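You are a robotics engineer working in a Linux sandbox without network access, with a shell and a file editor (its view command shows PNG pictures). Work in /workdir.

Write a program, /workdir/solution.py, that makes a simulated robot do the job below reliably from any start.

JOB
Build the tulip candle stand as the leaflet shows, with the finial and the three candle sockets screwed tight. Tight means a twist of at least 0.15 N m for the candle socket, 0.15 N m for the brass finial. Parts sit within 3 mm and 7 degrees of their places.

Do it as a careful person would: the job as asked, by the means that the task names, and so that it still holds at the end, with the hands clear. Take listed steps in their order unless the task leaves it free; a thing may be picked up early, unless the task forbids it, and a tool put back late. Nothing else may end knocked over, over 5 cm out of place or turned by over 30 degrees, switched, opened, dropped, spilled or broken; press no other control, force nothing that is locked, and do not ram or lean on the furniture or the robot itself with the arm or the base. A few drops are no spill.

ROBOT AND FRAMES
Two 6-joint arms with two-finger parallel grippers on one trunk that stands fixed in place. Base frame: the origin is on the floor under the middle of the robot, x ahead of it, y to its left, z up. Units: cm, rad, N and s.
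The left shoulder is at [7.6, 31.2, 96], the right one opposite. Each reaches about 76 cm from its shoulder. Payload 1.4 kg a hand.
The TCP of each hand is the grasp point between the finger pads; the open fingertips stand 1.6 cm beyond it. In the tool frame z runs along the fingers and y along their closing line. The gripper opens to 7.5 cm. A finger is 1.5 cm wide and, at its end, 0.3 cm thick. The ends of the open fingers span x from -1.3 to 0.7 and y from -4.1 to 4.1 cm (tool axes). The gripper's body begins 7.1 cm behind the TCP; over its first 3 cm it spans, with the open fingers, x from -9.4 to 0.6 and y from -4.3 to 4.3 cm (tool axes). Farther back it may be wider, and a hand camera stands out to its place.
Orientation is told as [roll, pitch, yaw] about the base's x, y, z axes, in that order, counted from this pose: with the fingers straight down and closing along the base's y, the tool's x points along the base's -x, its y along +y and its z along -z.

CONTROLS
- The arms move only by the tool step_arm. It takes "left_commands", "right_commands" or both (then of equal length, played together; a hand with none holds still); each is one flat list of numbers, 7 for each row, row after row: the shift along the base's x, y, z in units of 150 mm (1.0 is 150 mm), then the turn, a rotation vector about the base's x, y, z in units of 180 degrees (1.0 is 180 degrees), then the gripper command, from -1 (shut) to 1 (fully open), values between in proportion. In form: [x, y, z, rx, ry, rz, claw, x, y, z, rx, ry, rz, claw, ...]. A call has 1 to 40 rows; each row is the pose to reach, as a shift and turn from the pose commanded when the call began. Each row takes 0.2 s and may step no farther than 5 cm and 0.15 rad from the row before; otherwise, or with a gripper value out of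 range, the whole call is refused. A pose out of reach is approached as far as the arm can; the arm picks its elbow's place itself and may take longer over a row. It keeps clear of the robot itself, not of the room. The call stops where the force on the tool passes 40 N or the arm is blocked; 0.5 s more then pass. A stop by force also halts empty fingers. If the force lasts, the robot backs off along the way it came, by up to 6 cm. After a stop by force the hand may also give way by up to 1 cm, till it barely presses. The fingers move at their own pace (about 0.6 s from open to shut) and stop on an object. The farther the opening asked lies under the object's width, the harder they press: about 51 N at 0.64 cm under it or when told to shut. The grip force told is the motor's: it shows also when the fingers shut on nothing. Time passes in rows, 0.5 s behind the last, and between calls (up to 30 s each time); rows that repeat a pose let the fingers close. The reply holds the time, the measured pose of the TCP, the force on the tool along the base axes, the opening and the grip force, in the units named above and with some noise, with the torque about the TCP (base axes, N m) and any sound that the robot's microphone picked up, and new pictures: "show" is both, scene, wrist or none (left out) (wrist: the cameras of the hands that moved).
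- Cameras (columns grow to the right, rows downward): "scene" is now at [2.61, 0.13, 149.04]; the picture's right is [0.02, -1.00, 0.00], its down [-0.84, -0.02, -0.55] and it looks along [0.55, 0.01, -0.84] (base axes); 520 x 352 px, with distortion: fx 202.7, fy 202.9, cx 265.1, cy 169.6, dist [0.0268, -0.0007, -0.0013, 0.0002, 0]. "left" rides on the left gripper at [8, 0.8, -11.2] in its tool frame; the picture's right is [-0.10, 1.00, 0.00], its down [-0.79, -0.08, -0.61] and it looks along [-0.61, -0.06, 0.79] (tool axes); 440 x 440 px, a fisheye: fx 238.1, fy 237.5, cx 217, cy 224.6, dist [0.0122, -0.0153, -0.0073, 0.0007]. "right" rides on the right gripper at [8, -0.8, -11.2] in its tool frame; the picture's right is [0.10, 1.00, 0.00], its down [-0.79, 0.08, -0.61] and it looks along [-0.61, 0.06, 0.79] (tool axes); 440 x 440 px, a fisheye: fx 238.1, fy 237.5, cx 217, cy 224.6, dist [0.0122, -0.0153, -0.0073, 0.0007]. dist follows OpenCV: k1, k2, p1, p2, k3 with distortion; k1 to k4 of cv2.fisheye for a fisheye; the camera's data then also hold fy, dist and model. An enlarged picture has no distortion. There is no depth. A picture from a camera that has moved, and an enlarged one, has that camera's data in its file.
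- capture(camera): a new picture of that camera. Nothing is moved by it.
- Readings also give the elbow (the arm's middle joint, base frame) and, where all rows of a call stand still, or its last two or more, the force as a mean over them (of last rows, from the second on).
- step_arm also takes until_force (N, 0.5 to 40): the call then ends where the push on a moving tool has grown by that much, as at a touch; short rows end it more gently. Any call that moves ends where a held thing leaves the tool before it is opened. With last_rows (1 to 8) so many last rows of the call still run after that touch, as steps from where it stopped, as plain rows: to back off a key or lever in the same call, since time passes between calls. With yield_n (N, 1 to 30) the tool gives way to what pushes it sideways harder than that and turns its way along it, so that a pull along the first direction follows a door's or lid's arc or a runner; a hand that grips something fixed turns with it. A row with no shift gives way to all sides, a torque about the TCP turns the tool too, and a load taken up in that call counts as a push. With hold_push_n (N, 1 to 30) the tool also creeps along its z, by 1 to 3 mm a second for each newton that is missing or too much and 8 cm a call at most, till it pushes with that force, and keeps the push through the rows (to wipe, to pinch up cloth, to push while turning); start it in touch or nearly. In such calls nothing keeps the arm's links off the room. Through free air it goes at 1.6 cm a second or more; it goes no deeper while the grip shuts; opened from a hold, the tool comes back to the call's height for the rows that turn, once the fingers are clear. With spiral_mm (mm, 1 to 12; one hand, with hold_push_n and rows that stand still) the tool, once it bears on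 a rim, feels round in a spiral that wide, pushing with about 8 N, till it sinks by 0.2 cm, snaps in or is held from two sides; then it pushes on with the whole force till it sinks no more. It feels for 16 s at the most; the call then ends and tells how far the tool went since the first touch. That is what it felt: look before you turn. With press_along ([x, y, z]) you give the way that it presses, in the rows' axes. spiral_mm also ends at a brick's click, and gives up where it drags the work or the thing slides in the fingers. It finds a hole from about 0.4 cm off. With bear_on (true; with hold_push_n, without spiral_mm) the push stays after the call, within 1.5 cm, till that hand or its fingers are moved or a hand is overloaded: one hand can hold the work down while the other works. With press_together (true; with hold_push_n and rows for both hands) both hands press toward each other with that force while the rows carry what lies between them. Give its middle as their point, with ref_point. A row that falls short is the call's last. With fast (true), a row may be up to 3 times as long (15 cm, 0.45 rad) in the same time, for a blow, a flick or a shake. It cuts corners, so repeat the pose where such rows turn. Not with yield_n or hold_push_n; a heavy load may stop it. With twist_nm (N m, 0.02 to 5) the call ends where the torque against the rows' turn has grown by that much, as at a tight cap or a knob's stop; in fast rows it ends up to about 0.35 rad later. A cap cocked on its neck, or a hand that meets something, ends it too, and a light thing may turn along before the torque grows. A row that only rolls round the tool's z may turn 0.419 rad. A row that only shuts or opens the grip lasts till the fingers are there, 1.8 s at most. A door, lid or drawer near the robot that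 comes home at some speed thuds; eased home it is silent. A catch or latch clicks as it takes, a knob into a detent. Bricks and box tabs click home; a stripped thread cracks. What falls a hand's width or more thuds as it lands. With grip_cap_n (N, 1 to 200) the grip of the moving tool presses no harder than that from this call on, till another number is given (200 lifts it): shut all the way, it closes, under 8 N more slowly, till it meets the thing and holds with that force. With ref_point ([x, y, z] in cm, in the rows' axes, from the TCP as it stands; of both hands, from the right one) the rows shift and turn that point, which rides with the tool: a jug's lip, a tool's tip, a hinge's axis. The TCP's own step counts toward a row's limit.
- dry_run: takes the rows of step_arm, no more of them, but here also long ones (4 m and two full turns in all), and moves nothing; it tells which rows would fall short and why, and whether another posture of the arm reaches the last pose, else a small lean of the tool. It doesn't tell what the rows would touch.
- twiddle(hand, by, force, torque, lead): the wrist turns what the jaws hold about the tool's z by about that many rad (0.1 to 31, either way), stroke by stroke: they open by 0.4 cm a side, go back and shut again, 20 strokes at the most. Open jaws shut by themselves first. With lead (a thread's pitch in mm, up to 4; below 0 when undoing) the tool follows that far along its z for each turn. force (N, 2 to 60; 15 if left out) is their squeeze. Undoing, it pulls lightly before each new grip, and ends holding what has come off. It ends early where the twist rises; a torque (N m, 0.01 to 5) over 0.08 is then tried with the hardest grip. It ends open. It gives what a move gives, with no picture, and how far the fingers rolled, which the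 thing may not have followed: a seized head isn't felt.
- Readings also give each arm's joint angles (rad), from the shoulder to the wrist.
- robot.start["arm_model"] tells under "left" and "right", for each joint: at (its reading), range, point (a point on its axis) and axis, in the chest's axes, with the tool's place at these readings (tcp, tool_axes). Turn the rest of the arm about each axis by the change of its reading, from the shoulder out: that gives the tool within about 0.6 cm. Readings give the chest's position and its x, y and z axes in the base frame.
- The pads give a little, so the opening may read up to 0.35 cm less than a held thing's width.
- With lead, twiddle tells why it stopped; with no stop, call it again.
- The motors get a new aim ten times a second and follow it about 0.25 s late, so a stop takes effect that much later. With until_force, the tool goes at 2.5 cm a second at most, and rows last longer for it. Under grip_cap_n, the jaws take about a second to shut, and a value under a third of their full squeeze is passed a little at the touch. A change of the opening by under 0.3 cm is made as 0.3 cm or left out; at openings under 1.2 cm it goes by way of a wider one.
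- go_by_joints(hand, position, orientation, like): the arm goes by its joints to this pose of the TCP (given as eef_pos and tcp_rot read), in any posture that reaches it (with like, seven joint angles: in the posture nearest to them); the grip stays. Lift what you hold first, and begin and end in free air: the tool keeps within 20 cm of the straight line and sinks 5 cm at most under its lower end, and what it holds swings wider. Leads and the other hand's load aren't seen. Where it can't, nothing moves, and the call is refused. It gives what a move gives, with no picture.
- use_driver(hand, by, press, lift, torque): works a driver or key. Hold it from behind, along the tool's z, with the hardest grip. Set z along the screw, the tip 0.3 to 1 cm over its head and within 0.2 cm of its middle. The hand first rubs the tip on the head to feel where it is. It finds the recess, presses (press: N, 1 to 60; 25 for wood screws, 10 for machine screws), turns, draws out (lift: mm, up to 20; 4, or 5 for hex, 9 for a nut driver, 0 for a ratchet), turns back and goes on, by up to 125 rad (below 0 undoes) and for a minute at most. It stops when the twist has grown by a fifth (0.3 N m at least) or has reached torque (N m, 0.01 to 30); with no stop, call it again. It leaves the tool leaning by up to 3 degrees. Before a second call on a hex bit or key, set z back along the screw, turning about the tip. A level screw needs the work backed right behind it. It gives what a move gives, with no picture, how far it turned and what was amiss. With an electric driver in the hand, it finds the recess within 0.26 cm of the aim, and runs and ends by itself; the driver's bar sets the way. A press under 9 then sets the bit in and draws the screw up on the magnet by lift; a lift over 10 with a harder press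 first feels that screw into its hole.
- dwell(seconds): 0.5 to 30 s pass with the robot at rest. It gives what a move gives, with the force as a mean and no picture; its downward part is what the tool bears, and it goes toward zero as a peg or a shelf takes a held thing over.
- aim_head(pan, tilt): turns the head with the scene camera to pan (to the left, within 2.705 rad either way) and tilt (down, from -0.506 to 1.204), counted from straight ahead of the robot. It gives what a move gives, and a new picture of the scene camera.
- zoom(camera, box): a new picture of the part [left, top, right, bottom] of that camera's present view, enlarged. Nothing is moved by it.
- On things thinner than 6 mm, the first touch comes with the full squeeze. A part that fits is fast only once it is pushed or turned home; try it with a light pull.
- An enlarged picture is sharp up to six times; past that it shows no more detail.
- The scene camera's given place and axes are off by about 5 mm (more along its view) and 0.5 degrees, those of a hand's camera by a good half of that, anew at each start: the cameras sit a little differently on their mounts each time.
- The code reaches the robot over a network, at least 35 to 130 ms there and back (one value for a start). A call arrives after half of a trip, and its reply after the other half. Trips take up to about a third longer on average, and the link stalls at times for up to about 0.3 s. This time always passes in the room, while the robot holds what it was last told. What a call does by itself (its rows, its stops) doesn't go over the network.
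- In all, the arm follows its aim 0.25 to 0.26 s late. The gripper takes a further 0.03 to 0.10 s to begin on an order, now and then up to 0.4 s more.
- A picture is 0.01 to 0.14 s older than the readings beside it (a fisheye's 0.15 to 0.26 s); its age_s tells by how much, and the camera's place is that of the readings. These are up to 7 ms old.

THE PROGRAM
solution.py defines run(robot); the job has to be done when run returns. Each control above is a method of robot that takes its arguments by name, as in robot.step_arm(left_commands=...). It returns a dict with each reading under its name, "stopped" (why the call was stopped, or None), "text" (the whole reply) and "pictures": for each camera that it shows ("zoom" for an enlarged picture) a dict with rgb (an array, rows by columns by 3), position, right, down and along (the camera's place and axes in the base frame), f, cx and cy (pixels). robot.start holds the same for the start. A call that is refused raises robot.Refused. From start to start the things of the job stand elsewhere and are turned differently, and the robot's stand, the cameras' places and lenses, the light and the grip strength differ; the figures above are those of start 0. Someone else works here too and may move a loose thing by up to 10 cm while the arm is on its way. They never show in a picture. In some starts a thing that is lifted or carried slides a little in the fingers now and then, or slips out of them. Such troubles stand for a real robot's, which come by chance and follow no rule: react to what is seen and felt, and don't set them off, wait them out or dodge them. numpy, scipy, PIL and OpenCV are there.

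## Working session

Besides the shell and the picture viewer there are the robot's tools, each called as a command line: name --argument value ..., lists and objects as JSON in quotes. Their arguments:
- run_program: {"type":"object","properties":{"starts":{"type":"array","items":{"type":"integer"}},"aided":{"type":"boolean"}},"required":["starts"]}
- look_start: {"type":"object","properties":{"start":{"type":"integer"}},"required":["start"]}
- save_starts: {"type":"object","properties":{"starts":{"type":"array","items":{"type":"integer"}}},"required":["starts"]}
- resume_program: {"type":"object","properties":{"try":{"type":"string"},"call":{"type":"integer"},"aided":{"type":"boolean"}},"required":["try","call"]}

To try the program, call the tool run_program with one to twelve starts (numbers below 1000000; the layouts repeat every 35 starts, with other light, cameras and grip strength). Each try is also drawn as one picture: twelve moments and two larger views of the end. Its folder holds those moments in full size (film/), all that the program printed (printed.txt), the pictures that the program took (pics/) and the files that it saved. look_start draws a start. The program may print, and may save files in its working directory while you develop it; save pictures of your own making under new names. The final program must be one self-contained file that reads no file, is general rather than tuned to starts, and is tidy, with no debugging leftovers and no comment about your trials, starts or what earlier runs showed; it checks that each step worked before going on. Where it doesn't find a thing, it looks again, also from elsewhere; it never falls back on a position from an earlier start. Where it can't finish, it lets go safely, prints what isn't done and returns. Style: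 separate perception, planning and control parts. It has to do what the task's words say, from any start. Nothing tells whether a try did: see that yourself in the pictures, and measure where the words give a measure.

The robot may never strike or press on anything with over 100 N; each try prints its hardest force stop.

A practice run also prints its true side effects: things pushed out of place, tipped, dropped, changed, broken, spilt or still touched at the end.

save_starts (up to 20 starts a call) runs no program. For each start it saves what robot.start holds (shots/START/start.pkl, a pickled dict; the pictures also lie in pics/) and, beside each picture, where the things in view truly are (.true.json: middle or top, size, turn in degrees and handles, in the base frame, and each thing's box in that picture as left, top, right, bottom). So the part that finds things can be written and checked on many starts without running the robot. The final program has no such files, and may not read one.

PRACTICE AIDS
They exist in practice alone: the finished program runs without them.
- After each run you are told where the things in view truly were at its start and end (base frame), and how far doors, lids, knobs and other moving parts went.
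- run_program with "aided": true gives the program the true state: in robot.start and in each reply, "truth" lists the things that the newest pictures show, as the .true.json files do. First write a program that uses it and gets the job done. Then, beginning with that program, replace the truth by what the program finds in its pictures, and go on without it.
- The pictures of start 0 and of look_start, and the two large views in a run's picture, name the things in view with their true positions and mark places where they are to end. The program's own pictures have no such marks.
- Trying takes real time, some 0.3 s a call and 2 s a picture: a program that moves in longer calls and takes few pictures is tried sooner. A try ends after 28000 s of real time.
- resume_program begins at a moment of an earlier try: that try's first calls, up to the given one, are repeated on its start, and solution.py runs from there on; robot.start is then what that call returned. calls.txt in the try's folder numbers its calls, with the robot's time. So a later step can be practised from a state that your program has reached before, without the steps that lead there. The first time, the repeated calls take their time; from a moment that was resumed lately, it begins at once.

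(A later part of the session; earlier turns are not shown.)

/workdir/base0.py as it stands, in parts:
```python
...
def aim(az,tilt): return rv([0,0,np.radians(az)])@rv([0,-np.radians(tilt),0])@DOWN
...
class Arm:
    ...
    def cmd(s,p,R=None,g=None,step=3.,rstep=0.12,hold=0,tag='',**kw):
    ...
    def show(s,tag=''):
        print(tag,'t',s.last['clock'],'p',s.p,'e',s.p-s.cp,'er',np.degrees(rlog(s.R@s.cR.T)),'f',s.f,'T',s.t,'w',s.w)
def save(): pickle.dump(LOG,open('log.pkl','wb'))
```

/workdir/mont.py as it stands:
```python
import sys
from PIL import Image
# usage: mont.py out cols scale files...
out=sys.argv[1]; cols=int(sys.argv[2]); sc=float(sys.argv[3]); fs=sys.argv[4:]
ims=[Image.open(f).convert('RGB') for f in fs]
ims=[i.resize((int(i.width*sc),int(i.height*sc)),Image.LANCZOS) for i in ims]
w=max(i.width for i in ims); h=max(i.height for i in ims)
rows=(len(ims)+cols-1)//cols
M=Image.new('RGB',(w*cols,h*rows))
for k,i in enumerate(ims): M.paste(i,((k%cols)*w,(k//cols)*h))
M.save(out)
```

run_program --starts '[0]' --aided true

```text
start 0: the program ran to its end; ended at 83 s after 88 calls; force stops 0; side effects: none; picture: runs/003_start0/film.png
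truly, at the start (base frame, cm): candle stand foot middle [48.1, 2.4, 81.9], turned -118.0 degrees; wax pan middle [37.9, -23.6, 75.1], turned -93.0 degrees; short candle middle [36.4, 26.8, 77.7], turned -92.0 degrees; red tulip glass middle [37.4, -32.8, 79.1], turned -93.0 degrees; brass branch middle [53.9, 35.2, 77.0], turned -92.0 degrees; brass branch middle [45.4, 35.6, 77.0], turned -92.0 degrees; wax pan middle [46.5, -24.0, 75.1], turned -93.0 degrees; short candle middle [45.0, 26.5, 77.7], turned -92.0 degrees; red tulip glass middle [54.6, -33.7, 79.1], turned -93.0 degrees; red tulip glass middle [46.0, -33.3, 79.1], turned -93.0 degrees; wax pan middle [55.1, -24.4, 75.1], turned -93.0 degrees; short candle middle [53.6, 26.2, 77.7], turned -92.0 degrees; brass branch middle [36.8, 35.9, 77.0], turned -92.0 degrees; locking disc middle [47.7, 19.9, 75.1], turned -92.0 degrees; candle socket middle [38.3, -15.9, 75.9], turned -93.0 degrees; candle socket middle [46.9, -16.3, 75.9], turned -93.0 degrees
truly, at the end (base frame, cm): candle stand foot middle [48.1, 2.4, 81.9], turned -118.0 degrees; wax pan middle [37.9, -23.6, 75.1], turned -93.0 degrees; short candle middle [36.4, 26.8, 77.7], turned -92.0 degrees; red tulip glass middle [37.4, -32.8, 79.1], turned -93.0 degrees; brass branch middle [53.9, 35.2, 77.0], turned -92.0 degrees; brass branch middle [45.4, 35.6, 77.0], turned -92.0 degrees; wax pan middle [46.5, -24.0, 75.1], turned -93.0 degrees; short candle middle [45.0, 26.5, 77.7], turned -92.0 degrees; red tulip glass middle [54.6, -33.7, 79.1], turned -93.0 degrees; red tulip glass middle [46.0, -33.3, 79.1], turned -93.0 degrees; wax pan middle [55.1, -24.4, 75.1], turned -93.0 degrees; short candle middle [53.6, 26.2, 77.7],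 turned -92.0 degrees; brass branch middle [36.8, 35.9, 77.0], turned -92.0 degrees; locking disc middle [47.7, 19.9, 75.1], turned -92.0 degrees; candle socket middle [38.3, -15.9, 75.9], turned -93.0 degrees; candle socket middle [46.9, -16.3, 75.9], turned -93.0 degrees
-0.094  0.178] f [ 0.8 -0.4  1.1] T [ 0.   -0.02  0.06] w 7.49
ax2 1 t 62.0 p [37.98 15.93 94.35] e [-0.02 -0.07 -0.05] er [ 0.117 -0.094  0.178] f [-0.2  0.3 -0.4] T [ 0.01 -0.01  0.  ] w 7.49
ax2 1 t 62.9 p [37.98 15.96 94.35] e [-0.02 -0.04 -0.2 ] er [ 0.117 -0.094  0.178] f [ 0.4  0.  -1.3] T [ 0.02 -0.05  0.01] w 7.49
ax2 1 t 63.7 p [37.93 15.92 94.35] e [-0.07 -0.08 -0.35] er [0.203 0.055 0.177] f [-0.4  0.2 -0.5] T [-0.01 -0.05 -0.01] w 7.49
ax2 1 t 64.5 p [37.92 15.97 94.45] e [-0.08 -0.03 -0.4 ] er [0.189 0.129 0.149] f [ 0.9 -0.5 -1. ] T [-0.02 -0.07  0.  ] w 7.49
ax2 1 t 65.4 p [37.89 15.97 94.6 ] e [-0.11 -0.03 -0.4 ] er [0.275 0.278 0.149] f [-0.8  0.4 -0.5] T [-0.04 -0.03 -0.01] w 7.49
46.61801075935364
[0, 0, 3] t 67.2 p [37.99 15.95 97.4 ] e [-0.01 -0.05 -0.6 ] er [0.389 0.476 0.148] f [-0.2  0.  -1.4] T [ 0.   -0.04 -0.01] w 7.49
[0, 0, -3] t 69.0 p [37.9  15.98 95.17] e [-0.1  -0.02  0.17] er [ 0.218 -0.02   0.206] f [ 0.5 -1.2  0.6] T [0.02 0.06 0.02] w 7.49
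[3, 0, 0] t 70.9 p [40.66 16.07 95.03] e [-0.34  0.07  0.03] er [ 0.376 -0.045  0.292] f [-3.   1.2 -0.6] T [0.03 0.01 0.03] w 7.49
[-3, 0, 0] t 72.7 p [38.05 16.06 94.87] e [ 0.05  0.06 -0.13] er [ 0.161  0.476 -0.252] f [ 2.7 -0.3  0.7] T [ 0.01  0.01 -0.04] w 7.49
[0, 3, 0] t 74.7 p [38.19 18.93 94.9 ] e [ 0.19 -0.07 -0.1 ] er [0.404 0.005 0.406] f [ 0.7 -1.2  1.5] T [ 0.01 -0.02  0.06] w 7.49
[0, -3, 0] t 76.6 p [37.58 16.25 94.86] e [-0.42  0.25 -0.14] er [ 0.075  0.526 -0.309] f [-1.1  1.  -0.6] T [ 0.04  0.04 -0.07] w 7.49
[0, 0, 3] t 78.4 p [37.93 16.04 97.57] e [-0.07  0.04 -0.43] er [ 0.017  0.228 -0.252] f [-0.6  0.2 -2. ] T [-0.01  0.   -0.06] w 7.49
[0, 0, -3] t 80.2 p [37.98 16.01 95.48] e [-0.02  0.01  0.48] er [-0.184 -0.317 -0.195] f [-0.2  0.4  1.2] T [ 0.02  0.06 -0.01] w 7.49
dwell t 82.8 p [37.96 16.02 95.46] e [-0.04  0.02  0.46] er [-0.184 -0.317 -0.195] f [-0.9  0.7  0.5] T [-0.02  0.06  0.  ] w 7.49
1.70 times; it has an f, cx and cy of its own {'position': array([ 27.51,  23.12, 101.  ]), 'right': array([0.573, 0.818, 0.048]), 'down': array([ 0.281, -0.251,  0.926]), 'along': array([ 0.77 , -0.517, -0.373]), 'f': 404.0, 'cx': 212.7, 'cy': 230.7, 'age_s': 0.18} (440, 440, 3)
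dict_keys(['stopped', 'text', '1.70 times; it has an f, cx and cy of its own', 'truth', 'pictures'])
left hand would fall short: row 1 (row 1: the arm can't take that pose from this posture; short by 22.3 cm and 0.0 rad; no clear posture reaches the last pose from here)
61.67867708206177
```

```bash
cd /workdir; cut -c1-150 runs/003_start0/printed.txt | head -110; R=runs/003_start0/pics; ls $R; python3 mont.py v/a.png 3 1.1 $R/*8[4-7]*.png
```

```text
clock: 1.2
left_eef_pos: [25.04, 48.01, 100.37]
left_tcp_rot: [0.007, -0.005, 0.003]
left_force: [0.8, -0.6, 0.3]
left_mean force: [-0.07, 0.16, 0.16]
left_wrist_torque: [0.0, -0.02, 0.02]
left_grip_width: 7.49
left_finger_force: 0.1
left_joint angles: [-0.654, 0.086, 0.0, 1.641, 1.407, 1.573, -0.651]
left_elbow: [9.42, 32.6, 122.31]
right_eef_pos: [27.68, -44.59, 102.48]
right_tcp_rot: [-0.018, -0.004, -0.005]
right_force: [-0.4, -0.1, 0.3]
right_mean force: [0.08, -0.16, -0.05]
right_wrist_torque: [-0.02, -0.03, 0.03]
right_grip_width: 7.49
right_finger_force: 0.0
right_joint angles: [-0.503, 0.105, 0.0, 1.536, 1.489, 1.583, -0.497]
right_elbow: [10.2, -32.29, 122.3]
left joints allow a turn about the tool's z of: [1.396, -2.967]
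chest position: [0.01, 0.01, 96.01]
chest axes: [[1.0, 0.0, 0.0], [0.0, 1.0, 0.0], [0.0, 0.0, 1.0]]
head pan, tilt: [0.019, 0.991]
null t 1.2 p [ 25.04  48.01 100.37] e [-0.01  0.    0.  ] er [0. 0. 0.] f [ 0.8 -0.6  0.3] T [ 0.   -0.02  0.02] w 7.49
clock: 2.7
left_eef_pos: [38.14, 16.17, 94.82]
left_tcp_rot: [0.005, -0.513, -0.525]
left_force: [3.2, -1.3, 0.5]
left_wrist_torque: [0.03, 0.05, 0.01]
left_grip_width: 7.49
left_finger_force: 0.1
left_joint angles: [0.393, 0.009, 0.0, 1.979, 0.642, 1.511, -0.115]
left_elbow: [8.09, 29.1, 122.41]
right_eef_pos: [27.67, -44.6, 102.48]
right_tcp_rot: [-0.018, -0.004, -0.005]
right_force: [0.9, 0.0, 0.8]
right_wrist_torque: [0.04, 0.02, -0.02]
right_grip_width: 7.49
right_finger_force: 0.0
right_joint angles: [-0.503, 0.105, 0.0, 1.536, 1.489, 1.583, -0.497]
right_elbow: [10.2, -32.29, 122.3]
chest position: [0.01, 0.01, 96.01]
chest axes: [[1.0, 0.0, 0.0], [0.0, 1.0, 0.0], [0.0, 0.0, 1.0]]
head pan, tilt: [0.019, 0.991]
go t 2.7 p [38.14 16.17 94.82] e [ 0.14  0.17 -0.18] er [0.519 0.401 0.062] f [ 3.2 -1.3  0.5] T [0.03 0.05 0.01] w 7.49
dwell t 5.4 p [38.04 16.12 94.75] e [ 0.04  0.12 -0.25] er [0.534 0.525 0.033] f [ 2.  -0.9  0.9] T [ 0.04  0.   -0.01] w 7.49
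ax0 1 t 6.2 p [38.05 16.12 94.74] e [-0.1   0.12 -0.26] er [0.534 0.525 0.033] f [0.  0.1 0.2] T [0.01 0.02 0.03] w 7.49
ax0 1 t 7.0 p [38.11 16.18 94.74] e [-0.19  0.18 -0.26] er [0.476 0.426 0.091] f [-0.4  0.4 -0.2] T [0.03 0.02 0.  ] w 7.49
ax0 1 t 7.9 p [38.12 16.19 94.74] e [-0.33  0.19 -0.26] er [0.476 0.426 0.091] f [-1.4 -0.9 -0.9] T [0.07 0.01 0.02] w 7.49
ax0 1 t 8.7 p [38.26 16.16 94.92] e [-0.34  0.16 -0.08] er [0.39  0.278 0.205] f [-2.1  0.  -1.5] T [0.04 0.01 0.01] w 7.49
ax0 1 t 9.5 p [38.3  16.15 94.81] e [-0.45  0.15 -0.19] er [0.433 0.452 0.177] f [-3.   0.2  0.1] T [0.04 0.01 0.02] w 7.49
ax0 1 t 10.4 p [38.49 16.11 94.85] e [-0.41  0.11 -0.15] er [0.375 0.352 0.177] f [-1.6  0.5 -1.2] T [0.02 0.03 0.05] w 7.49
ax0 -1 t 11.2 p [38.49 16.11 94.86] e [-0.26  0.11 -0.14] er [0.361 0.228 0.206] f [-0.8  0.7 -0.2] T [-0.02  0.02  0.01] w 7.49
ax0 -1 t 12.0 p [38.44 16.02 94.87] e [-0.16  0.02 -0.13] er [0.318 0.253 0.062] f [0.  0.6 0.2] T [0.06 0.01 0.01] w 7.49
ax0 -1 t 12.9 p [38.43 16.01 94.87] e [-0.02  0.01 -0.13] er [0.318 0.253 0.062] f [-1.1  1.  -0.8] T [-0.01  0.   -0.01] w 7.49
ax0 -1 t 13.7 p [38.39 16.02 94.85] e [ 0.09  0.02 -0.15] er [0.375 0.352 0.12 ] f [ 3.2 -0.7  1.2] T [-0.03  0.    0.  ] w 7.49
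ax0 -1 t 14.5 p [38.28 16.04 94.86] e [ 0.13  0.04 -0.14] er [0.419 0.327 0.033] f [ 2.7 -0.8 -0.1] T [ 0.04  0.   -0.04] w 7.49
ax0 -1 t 15.4 p [38.16 16.05 94.88] e [ 0.16  0.05 -0.12] er [0.361 0.228 0.034] f [ 1.9 -0.5 -0.5] T [ 0.    0.01 -0.03] w 7.49
ax0 -1 t 16.2 p [37.99 16.08 94.78] e [ 0.14  0.08 -0.22] er [0.476 0.426 0.033] f [1.8 0.3 0.8] T [0.07 0.02 0.01] w 7.49
ax0 -1 t 17.0 p [37.87 16.12 94.83] e [ 0.17  0.12 -0.17] er [ 0.376  0.351 -0.11 ] f [ 2.  -0.7  1.1] T [ 0.02  0.04 -0.03] w 7.49
ax0 -1 t 17.9 p [37.72 16.13 94.89] e [ 0.17  0.13 -0.11] er [ 0.39   0.277 -0.081] f [ 1.4  0.1 -0.2] T [-0.02  0.   -0.01] w 7.49
ax0 -1 t 18.7 p [37.52 16.17 94.8 ] e [ 0.12  0.17 -0.2 ] er [ 0.376  0.351 -0.11 ] f [2.  0.1 0.4] T [ 0.03  0.01 -0.04] w 7.49
ax0 -1 t 19.5 p [37.45 16.15 94.84] e [ 0.2   0.15 -0.16] er [ 0.376  0.351 -0.11 ] f [1.6 0.1 0.9] T [ 0.01  0.02 -0.03] w 7.49
ax0 -1 t 20.4 p [37.27 16.   94.9 ] e [ 0.17  0.   -0.1 ] er [ 0.19   0.327 -0.195] f [ 2.8 -0.1  1.2] T [-0.01  0.   -0.02] w 7.49
ax0 1 t 21.2 p [37.28 16.02 94.88] e [ 0.03  0.02 -0.12] er [ 0.19   0.327 -0.195] f [1.5 0.3 0.1] T [-0.03  0.06 -0.02] w 7.49
ax0 1 t 22.1 p [37.29 16.04 94.88] e [-0.11  0.04 -0.12] er [ 0.19   0.327 -0.195] f [-0.3  0.3  0. ] T [0.02 0.04 0.01] w 7.49
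ax0 1 t 22.9 p [37.31 16.05 94.86] e [-0.24  0.05 -0.14] er [ 0.189  0.327 -0.08 ] f [-0.7 -0.1 -0.4] T [ 0.01 -0.01  0.  ] w 7.49
ax0 1 t 23.7 p [37.37 16.12 94.89] e [-0.33  0.12 -0.11] er [ 0.189  0.327 -0.023] f [-1.5 -0.4 -0.9] T [ 0.   -0.01  0.03] w 7.49
ax0 1 t 24.6 p [37.41 16.11 94.85] e [-0.44  0.11 -0.15] er [ 0.189  0.327 -0.023] f [-3.   0.8 -0.6] T [-0.01  0.03 -0.02] w 7.49
ax0 1 t 25.4 p [37.61 16.06 94.9 ] e [-0.39  0.06 -0.1 ] er [ 0.16   0.278 -0.023] f [-2.5  0.1 -0.9] T [0.01 0.   0.03] w 7.49
ax1 1 t 26.2 p [37.65 16.15 94.9 ] e [-0.35  0.   -0.1 ] er [0.246 0.228 0.149] f [-1.  -0.2  0.1] T [ 0.01  0.01 -0.03] w 7.49
ax1 1 t 27.1 p [37.7  16.28 94.91] e [-0.3  -0.02 -0.09] er [0.246 0.228 0.149] f [-2.1 -0.2  0.8] T [0.01 0.   0.01] w 7.49
ax1 1 t 27.9 p [37.74 16.39 94.92] e [-0.26 -0.06 -0.08] er [0.289 0.203 0.177] f [ 0.1  0.  -0.2] T [ 0.03 -0.02  0.03] w 7.49
ax1 1 t 28.7 p [37.85 16.64 94.93] e [-0.15  0.04 -0.07] er [0.375 0.154 0.349] f [ 0.6 -0.8  1. ] T [0.   0.02 0.04] w 7.49
ax1 1 t 29.6 p [37.91 16.73 94.91] e [-0.09 -0.02 -0.09] er [0.375 0.154 0.349] f [-0.9 -0.5 -1.1] T [ 0.01 -0.02  0.03] w 7.49
ax1 1 t 30.4 p [37.96 16.84 94.94] e [-0.04 -0.06 -0.06] er [0.375 0.154 0.349] f [ 0.1 -1.   0.2] T [0.01 0.   0.03] w 7.49
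ax1 -1 t 31.2 p [37.95 16.82 94.94] e [-0.05  0.07 -0.06] er [0.375 0.154 0.349] f [-0.4  0.  -0.7] T [-0.02  0.01  0.04] w 7.49
ax1 -1 t 32.1 p [37.91 16.76 94.92] e [-0.09  0.16 -0.08] er [0.375 0.154 0.234] f [0.2 0.5 0.3] T [0.01 0.   0.04] w 7.49
ax1 -1 t 32.9 p [37.9  16.68 94.94] e [-0.1   0.23 -0.06] er [0.462 0.104 0.234] f [-0.3  0.6 -0.8] T [-0.03  0.06 -0.03] w 7.49
ax1 -1 t 33.7 p [37.86 16.56 94.92] e [-0.14  0.26 -0.08] er [0.376 0.153 0.062] f [-0.9  0.4  0.3] T [ 0.02  0.01 -0.07] w 7.49
ax1 -1 t 34.6 p [37.81 16.46 94.95] e [-0.19  0.31 -0.05] er [ 0.376  0.153 -0.052] f [-0.8  0.7  0.2] T [-0.01 -0.01 -0.04] w 7.49
ax1 -1 t 35.4 p [37.75 16.29 94.92] e [-0.25  0.29 -0.08] er [ 0.333  0.178 -0.081] f [-2.1  0.2 -0.7] T [ 0.    0.03 -0.06] w 7.49
ax1 -1 t 36.2 p [37.71 16.08 94.89] e [-0.29  0.23 -0.11] er [ 0.218  0.178 -0.138] f [-0.5  1.9  0.4] T [ 0.02  0.03 -0.07] w 7.49
ax1 -1 t 37.1 p [37.65 16.   94.9 ] e [-0.35  0.3  -0.1 ] er [ 0.132  0.228 -0.195] f [-1.2  1.1  0. ] T [ 0.01  0.04 -0.04] w 7.49
ax1 -1 t 37.9 p [37.69 15.76 94.86] e [-0.31  0.21 -0.14] er [ 0.104  0.377 -0.252] f [-1.6  1.7 -1.1] T [ 0.    0.01 -0.02] w 7.49
ax1 -1 t 38.7 p [37.61 15.62 94.88] e [-0.39  0.22 -0.12] er [ 0.104  0.377 -0.252] f [-2.3  0.9  0.1] T [-0.02  0.03 -0.04] w 7.49
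ax1 -1 t 39.6 p [37.63 15.51 94.91] e [-0.37  0.26 -0.09] er [ 0.075  0.327 -0.252] f [-1.9  1.2 -1.7] T [ 0.01 -0.04 -0.08] w 7.49
ax1 -1 t 40.4 p [37.65 15.33 94.84] e [-0.35  0.23 -0.16] er [ 0.161  0.476 -0.252] f [-1.2  1.   0.7] T [ 0.01  0.01 -0.01] w 7.49
ax1 1 t 41.2 p [37.66 15.36 94.85] e [-0.34  0.11 -0.15] er [ 0.061  0.402 -0.28 ] f [-0.9  1.7 -0.9] T [-0.03  0.02  0.02] w 7.49
ax1 1 t 42.0 p [37.7  15.41 94.85] e [-0.3   0.01 -0.15] er [ 0.06   0.402 -0.166] f [-1.8  1.2 -1.4] T [-0.05  0.   -0.04] w 7.49
ax1 1 t 42.9 p [37.73 15.49 94.84] e [-0.27 -0.06 -0.16] er [ 0.017  0.427 -0.137] f [-0.5  0.5  1. ] T [ 0.02 -0.01  0.01] w 7.49
ax1 1 t 43.7 p [37.77 15.58 94.85] e [-0.23 -0.12 -0.15] er [0.103 0.377 0.035] f [-0.2 -0.5 -0.4] T [-0.02  0.04  0.01] w 7.49
ax1 1 t 44.6 p [37.81 15.65 94.88] e [-0.19 -0.2  -0.12] er [0.103 0.377 0.035] f [-0.6 -1.2 -0.1] T [0.02 0.03 0.01] w 7.49
ax1 1 t 45.4 p [37.89 15.84 94.9 ] e [-0.11 -0.16 -0.1 ] er [0.188 0.328 0.206] f [ 0.1 -0.6  1.1] T [-0.01  0.05  0.  ] w 7.49
ax2 1 t 46.2 p [37.9  15.85 94.91] e [-0.1  -0.15 -0.24] er [0.188 0.328 0.206] f [ 0.4 -0.3 -0.3] T [ 0.01 -0.03  0.02] w 7.49
ax2 1 t 47.0 p [37.9  15.85 94.91] e [-0.1  -0.15 -0.39] er [0.188 0.328 0.206] f [ 1.1  0.4 -0.8] T [-0.04 -0.04  0.01] w 7.49
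ax2 1 t 47.9 p [37.84 15.88 94.95] e [-0.16 -0.12 -0.5 ] er [0.303 0.526 0.206] f [-1.2 -1.2 -1.1] T [-0.03 -0.03  0.02] w 7.49
ax2 1 t 48.7 p [37.9  15.89 95.03] e [-0.1  -0.11 -0.57] er [0.246 0.427 0.206] f [-0.4  0.6 -0.4] T [-0.02 -0.06  0.05] w 7.49
ax2 1 t 49.5 p [37.85 15.91 95.08] e [-0.15 -0.09 -0.67] er [0.36  0.626 0.206] f [ 0.2  0.  -1.1] T [-0.02 -0.04  0.03] w 7.49
ax2 1 t 50.4 p [37.9  15.97 95.24] e [-0.1  -0.03 -0.66] er [0.303 0.526 0.206] f [ 0.2 -1.1 -1.4] T [-0.02 -0.04  0.02] w 7.49
ax2 -1 t 51.2 p [37.9  15.95 95.24] e [-0.1  -0.05 -0.51] er [0.303 0.526 0.206] f [ 0.6 -0.3 -0.1] T [-0.01 -0.02  0.02] w 7.49
ax2 -1 t 52.0 p [37.91 15.98 95.24] e [-0.09 -0.02 -0.36] er [0.389 0.476 0.148] f [ 1.1 -0.4 -0.5] T [0.   0.01 0.  ] w 7.49
ax2 -1 t 52.9 p [37.91 15.94 95.22] e [-0.09 -0.06 -0.23] er [0.389 0.476 0.148] f [ 0.8 -0.8  1.7] T [ 0.03  0.06 -0.02] w 7.49
ax2 -1 t 53.7 p [37.95 15.94 95.24] e [-0.05 -0.06 -0.06] er [0.332 0.377 0.148] f [ 1.8 -0.8  0.3] T [0.06 0.03 0.02] w 7.49
ax2 -1 t 54.5 p [38.   15.94 95.16] e [ 0.   -0.06  0.01] er [0.218 0.179 0.149] f [ 1.4 -0.9  1.1] T [-0.02  0.    0.01] w 7.49
ax2 -1 t 55.4 p [38.   15.91 95.03] e [ 0.   -0.09  0.03] er [0.218 0.179 0.149] f [ 1.  -0.5  0.8] T [0.04 0.04 0.05] w 7.49
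ax2 -1 t 56.2 p [37.95 15.92 94.9 ] e [-0.05 -0.08  0.05] er [0.218 0.179 0.149] f [ 0.6 -0.6  1. ] T [0.03 0.05 0.02] w 7.49
ax2 -1 t 57.0 p [38.04 15.91 94.82] e [ 0.04 -0.09  0.12] er [ 0.218 -0.02   0.206] f [1.2 0.5 0.4] T [-0.01  0.03  0.02] w 7.49
ax2 -1 t 57.9 p [38.01 15.94 94.71] e [ 0.01 -0.06  0.16] er [0.132 0.03  0.149] f [ 1.  -1.7  1.6] T [0.02 0.03 0.01] w 7.49
ax2 -1 t 58.7 p [38.04 15.93 94.66] e [ 0.04 -0.07  0.26] er [ 0.074 -0.069  0.149] f [-0.3 -0.1  0.5] T [0.01 0.04 0.06] w 7.49
000_left.json
000_left.png
000_right.json
000_right.png
000_scene.json
000_scene.png
099_left.json
099_left.png
100_scene.json
100_scene.png
101_zoom.json
101_zoom.pngTraceback (most recent call last):
  File "/workdir/mont.py", line 5, in <module>
    ims=[Image.open(f).convert('RGB') for f in fs]
         ~~~~~~~~~~^^^
    fp = builtins.open(filename, "rb")
FileNotFoundError: [Errno 2] No such file or directory: 'runs/003_start0/pics/*8[4-7]*.png'
```

```bash
cd /workdir; R=runs/003_start0/pics; python3 mont.py v/a.png 3 1.1 $R/099_left.png $R/100_scene.png $R/101_zoom.png; head -8 runs/003_start0/calls.txt | cut -c1-200; tail -8 runs/003_start0/calls.txt | cut -c1-200
```

```text
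1 1.2 s step_arm
2 2.7 s go_by_joints
3 5.4 s dwell
4 6.2 s step_arm
5 7.0 s step_arm
6 7.9 s step_arm
7 8.7 s step_arm
8 9.5 s step_arm
81 76.6 s step_arm
82 78.4 s step_arm
83 80.2 s step_arm
84 82.8 s dwell
85 83.0 s capture
86 83.1 s capture
87 83.2 s zoom
88 83.4 s dry_run
```

View /workdir/v/a.png

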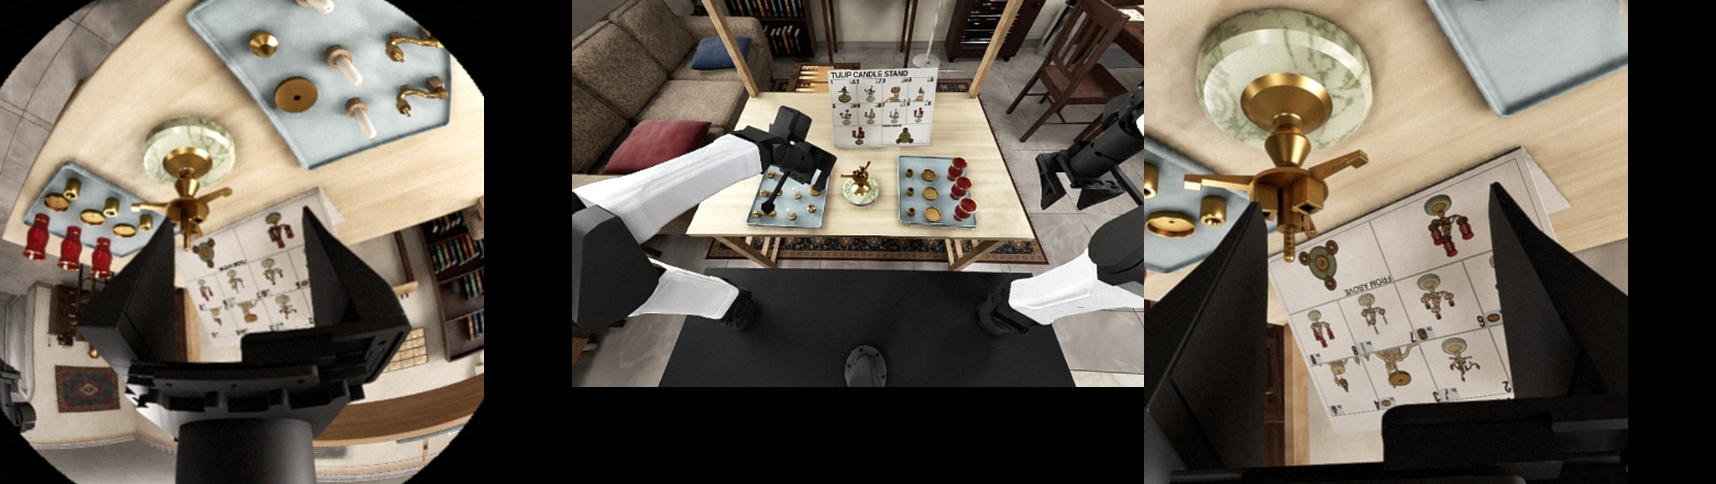

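```bash
cd /workdir; cat >> base0.py <<'EOF'
from PIL import Image
CAMP={'left':np.array([8,.8,-11.2]),'right':np.array([8,-.8,-11.2])}
def proj(p,X):
    d=np.atleast_2d(X)-p['position']; c=np.c_[d@p['right'],d@p['down'],d@p['along']]
    if p.get('model')=='fisheye':
        r=np.hypot(c[:,0],c[:,1]); th=np.arctan2(r,c[:,2]); k=p['dist']
        s=th*(1+k[0]*th**2+k[1]*th**4+k[2]*th**6+k[3]*th**8)/np.maximum(r,1e-9)
        x,y=c[:,0]*s,c[:,1]*s
    else:
        x,y=c[:,0]/c[:,2],c[:,1]/c[:,2]
        if 'dist' in p:
            k=p['dist']; r2=x*x+y*y; s=1+k[0]*r2+k[1]*r2*r2; x,y=x*s,y*s
    return np.c_[p['f']*x+p['cx'],p.get('fy',p['f'])*y+p['cy']]
PICS={}
def keep(name,p):
    PICS[name]=p; Image.fromarray(p['rgb']).save(name+'.png'); pickle.dump(PICS,open('pics.pkl','wb'))
def shots(robot,cam,name,targets):
    p=robot.capture(camera=cam)['pictures'][cam]; keep(name,p)
    H,W=p['rgb'].shape[:2]
    for i,(X,half) in enumerate(targets):
        u=proj(p,X)[0]; h=half*p['f']/np.linalg.norm(np.array(X)-p['position'])
        b=[max(0,u[0]-h),max(0,u[1]-h),min(W,u[0]+h),min(H,u[1]+h)]
        try:
            r=robot.zoom(camera=cam,box=[int(x) for x in b]); z=r['pictures']['zoom']; z['box']=[int(x) for x in b]; keep(f'{name}_{i}',z); print(name,i,z['box'],z['f'],z['cx'],z['cy'])
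        except robot.Refused as e: print('refused',name,i,b,e)
EOF
cat > e2.py <<'EOF'
def run(robot):
    L=Arm(robot,'left'); R=Arm(robot,'right')
    F=np.array([47.6,1.4,0])
    Z=np.array([0,0,1.])
    shots(robot,'scene','sc',[(F+82*Z,11),([45,28,76],16),([45,-24,76],16)])
    def look(A,name,X,az,tilt,back,z,targets):
        d=np.array([np.cos(np.radians(az)),np.sin(np.radians(az)),0])
        p=np.array(X,float)-back*d; p[2]=z
        A.cmd([A.cp[0],A.cp[1],max(A.cp[2],97)]); A.cmd([p[0],p[1],max(z,97)],aim(az,tilt)); A.cmd(p,hold=1); A.show(name)
        shots(robot,A.h,name,targets)
    look(L,'fa',F,-30,50,3,94,[(F+81*Z,10),(F+86.5*Z,4.5),(F+76*Z,7.5)])
    look(L,'fb',F,-45,20,-2,96,[(F+82*Z,10),(F+86.5*Z,4.5)])
    look(L,'fc',F,-10,60,10,87,[(F+81*Z,10),(F+86.5*Z,4.5),(F+84*Z,7.5)])
    look(L,'br',[36.8,35.9,0],0,50,3,83,[([36.8,35.9,77],6),([36.4,26.8,77],5)])
    look(L,'br2',[36.8,35.9,0],0,15,-6,85,[([36.8,35.9,77],6),([36.4,26.8,77],5)])
    look(L,'fi',[38.7,20,0],0,50,2,82,[([38.7,20,76.5],4),([47.7,19.9,75],4.5),([36.4,26.8,77],5)])
    L.cmd([30,25,97]); L.cmd([25,45,98],aim(0,10))
    look(R,'fd',F,40,50,5,93,[(F+81*Z,10),(F+86.5*Z,4.5),(F+76*Z,7.5)])
    look(R,'so',[38.3,-15.9,0],10,50,2,81,[([38.3,-15.9,76],3.5),([37.9,-23.6,75],4.5),([37.4,-32.8,79],7)])
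    look(R,'so2',[38.3,-19,0],0,10,-7,82,[([38.3,-15.9,76],3.5),([37.9,-23.6,75],4.5)])
    look(R,'gl',[37.4,-32.8,0],0,55,6,86,[([37.4,-32.8,79],7)])
    look(R,'gl2',[37.4,-32.8,0],0,10,-7,90,[([37.4,-32.8,79],6)])
    save()
EOF
cat base0.py e2.py > solution.py
```

```text
(no output)
```

run_program --starts '[0]'

```text
start 0: the program ran to its end; ended at 73 s after 75 calls; force stops 0; side effects: none; picture: runs/004_start0/film.png
truly, at the start (base frame, cm): candle stand foot middle [48.1, 2.4, 81.9], turned -118.0 degrees; wax pan middle [37.9, -23.6, 75.1], turned -93.0 degrees; short candle middle [36.4, 26.8, 77.7], turned -92.0 degrees; red tulip glass middle [37.4, -32.8, 79.1], turned -93.0 degrees; brass branch middle [53.9, 35.2, 77.0], turned -92.0 degrees; brass branch middle [45.4, 35.6, 77.0], turned -92.0 degrees; wax pan middle [46.5, -24.0, 75.1], turned -93.0 degrees; short candle middle [45.0, 26.5, 77.7], turned -92.0 degrees; red tulip glass middle [54.6, -33.7, 79.1], turned -93.0 degrees; red tulip glass middle [46.0, -33.3, 79.1], turned -93.0 degrees; wax pan middle [55.1, -24.4, 75.1], turned -93.0 degrees; short candle middle [53.6, 26.2, 77.7], turned -92.0 degrees; brass branch middle [36.8, 35.9, 77.0], turned -92.0 degrees; locking disc middle [47.7, 19.9, 75.1], turned -92.0 degrees; candle socket middle [38.3, -15.9, 75.9], turned -93.0 degrees; candle socket middle [46.9, -16.3, 75.9], turned -93.0 degrees
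truly, at the end (base frame, cm): candle stand foot middle [48.1, 2.4, 81.9], turned -118.0 degrees; wax pan middle [37.9, -23.6, 75.1], turned -93.0 degrees; short candle middle [36.4, 26.8, 77.7], turned -92.0 degrees; red tulip glass middle [37.4, -32.8, 79.1], turned -93.0 degrees; brass branch middle [53.9, 35.2, 77.0], turned -92.0 degrees; brass branch middle [45.4, 35.6, 77.0], turned -92.0 degrees; wax pan middle [46.5, -24.0, 75.1], turned -93.0 degrees; short candle middle [45.0, 26.5, 77.7], turned -92.0 degrees; red tulip glass middle [54.6, -33.7, 79.1], turned -93.0 degrees; red tulip glass middle [46.0, -33.3, 79.1], turned -93.0 degrees; wax pan middle [55.1, -24.4, 75.1], turned -93.0 degrees; short candle middle [53.6, 26.2, 77.7], turned -92.0 degrees; brass branch middle [36.8, 35.9, 77.0], turned -92.0 degrees; locking disc middle [47.7, 19.9, 75.1], turned -92.0 degrees; candle socket middle [38.3, -15.9, 75.9], turned -93.0 degrees; candle socket middle [46.9, -16.3, 75.9], turned -93.0 degrees
44, 362, 218] 969.9 -25.1 121.9
fa t 6.9 p [45.03  2.95 94.57] e [0.028 0.05  0.57 ] er [-0.382 -0.002  0.04 ] f [0.6 0.4 1.8] T [ 0.02  0.02 -0.02] w 7.49
fa 0 [99, 0, 313, 170] 283.2 249.9 491.5
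fa 1 [154, 59, 266, 171] 695.1 246.0 599.5
fa 2 [135, 0, 273, 98] 471.7 265.1 717.7
fb t 11.6 p [48.55  0.26 94.9 ] e [-0.464  0.274 -1.1  ] er [-0.363 -0.602  1.4  ] f [ 5.1 -3.4  0.9] T [0.01 0.   0.06] w 7.49
fb 0 [107, 0, 315, 195] 290.7 236.2 476.2
fb 1 [155, 59, 269, 172] 691.0 238.5 595.1
fc t 17.4 p [37.52  3.17 87.5 ] e [-0.232  0.034  0.5  ] er [-1.319 -2.22   0.736] f [ 1.1 -0.8  1.7] T [ 0.08  0.05 -0.03] w 7.49
fc 0 [116, 40, 312, 236] 386.9 227.7 418.8
fc 1 [173, 147, 263, 237] 1109.4 214.6 380.6
fc 2 [142, 93, 291, 242] 607.0 221.3 391.6
br t 24.9 p [33.63 36.18 83.27] e [-0.17  0.28  0.27] er [-0.391 -2.432  1.354] f [-0.2 -0.3  1.3] T [-0.04  0.04 -0.01] w 7.49
br 0 [129, 56, 285, 213] 508.4 249.7 464.5
br 1 [37, 91, 153, 207] 522.6 583.8 457.0
br2 t 30.9 p [42.63 36.12 85.6 ] e [-0.17  0.22  0.6 ] er [ 0.24  -2.875  0.867] f [0.7 0.7 1.4] T [-0.04  0.03 -0.05] w 7.49
br2 0 [120, 0, 282, 148] 353.9 264.7 558.0
br2 1 [23, 28, 141, 147] 244.2 523.4 523.4
fi t 36.9 p [36.62 20.12 82.33] e [-0.08  0.12  0.33] er [-0.502 -2.376  1.106] f [-0.7  1.1  2. ] T [0.   0.01 0.  ] w 7.49
fi 0 [153, 79, 265, 190] 763.8 251.1 551.7
fi 1 [172, 111, 254, 193] 1128.0 241.1 591.0
fi 2 [240, 51, 390, 200] 394.1 -38.6 481.0
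fd t 48.0 p [43.9  -1.71 93.64] e [0.13  0.104 0.64 ] er [ 0.28  -0.164 -0.162] f [ 0.3 -0.7  1. ] T [-0.01  0.03 -0.03] w 7.49
fd 0 [120, 0, 328, 186] 295.3 200.4 486.8
fd 1 [167, 82, 273, 188] 810.0 207.4 565.6
fd 2 [159, 0, 295, 114] 436.4 187.7 658.7
so t 54.0 p [ 36.53 -15.98  81.29] e [0.2   0.267 0.29 ] er [ 0.038 -0.42   0.155] f [0.1 0.3 1.4] T [-0.02  0.05 -0.01] w 7.49
so 0 [168, 92, 268, 192] 886.7 215.4 562.0
so 1 [44, 51, 171, 178] 431.5 524.4 526.7
so 2 [0, 83, 71, 251] 347.1 636.2 384.3
so2 t 60.7 p [ 45.54 -18.94  82.71] e [0.24 0.06 0.71] er [-0.223 -0.601  0.36 ] f [0.9 0.5 0.2] T [-0.05 -0.01  0.01] w 7.49
so2 0 [227, 21, 326, 120] 520.9 25.1 684.9
so2 1 [102, 0, 222, 112] 381.0 376.0 634.9
gl t 66.7 p [ 31.54 -32.78  87.7 ] e [0.14 0.02 1.7 ] er [-0.099 -0.004 -0.255] f [-0.4  0.2  0.5] T [ 0.02  0.07 -0.05] w 7.49
gl 0 [143, 38, 300, 194] 470.6 206.4 500.8
gl2 t 72.2 p [ 44.49 -32.85  92.01] e [ 0.09 -0.05  2.01] er [ 0.339 -0.714  0.234] f [ 0.6 -0.9  1.7] T [0.   0.03 0.03] w 7.49
gl2 0 [164, 0, 291, 117] 435.0 186.9 651.3
```

```bash
cd /workdir; cat > mont.py <<'EOF'
import sys
from PIL import Image
# usage: mont.py out cols scale [-r] files...   (-r: turn by 180)
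out=sys.argv[1]; cols=int(sys.argv[2]); sc=float(sys.argv[3]); fs=sys.argv[4:]
rot=fs[0]=='-r'
if rot: fs=fs[1:]
ims=[Image.open(f).convert('RGB') for f in fs]
if rot: ims=[i.rotate(180) for i in ims]
ims=[i.resize((int(i.width*sc),int(i.height*sc)),Image.LANCZOS) for i in ims]
w=max(i.width for i in ims); h=max(i.height for i in ims)
rows=(len(ims)+cols-1)//cols
M=Image.new('RGB',(w*cols,h*rows))
for k,i in enumerate(ims): M.paste(i,((k%cols)*w,(k//cols)*h))
M.save(out)
EOF
cd runs/004_start0; python3 ../../mont.py ../../v/a.png 3 1.2 -r fa_0.png fa_1.png fb_1.png fc_0.png fc_1.png fd_1.png; python3 ../../mont.py ../../v/b.png 3 1.2 -r br_0.png br2_0.png br_1.png fi_0.png fi_1.png so_0.png so_1.png gl_0.png gl2_0.png
```

```text
(no output)
```

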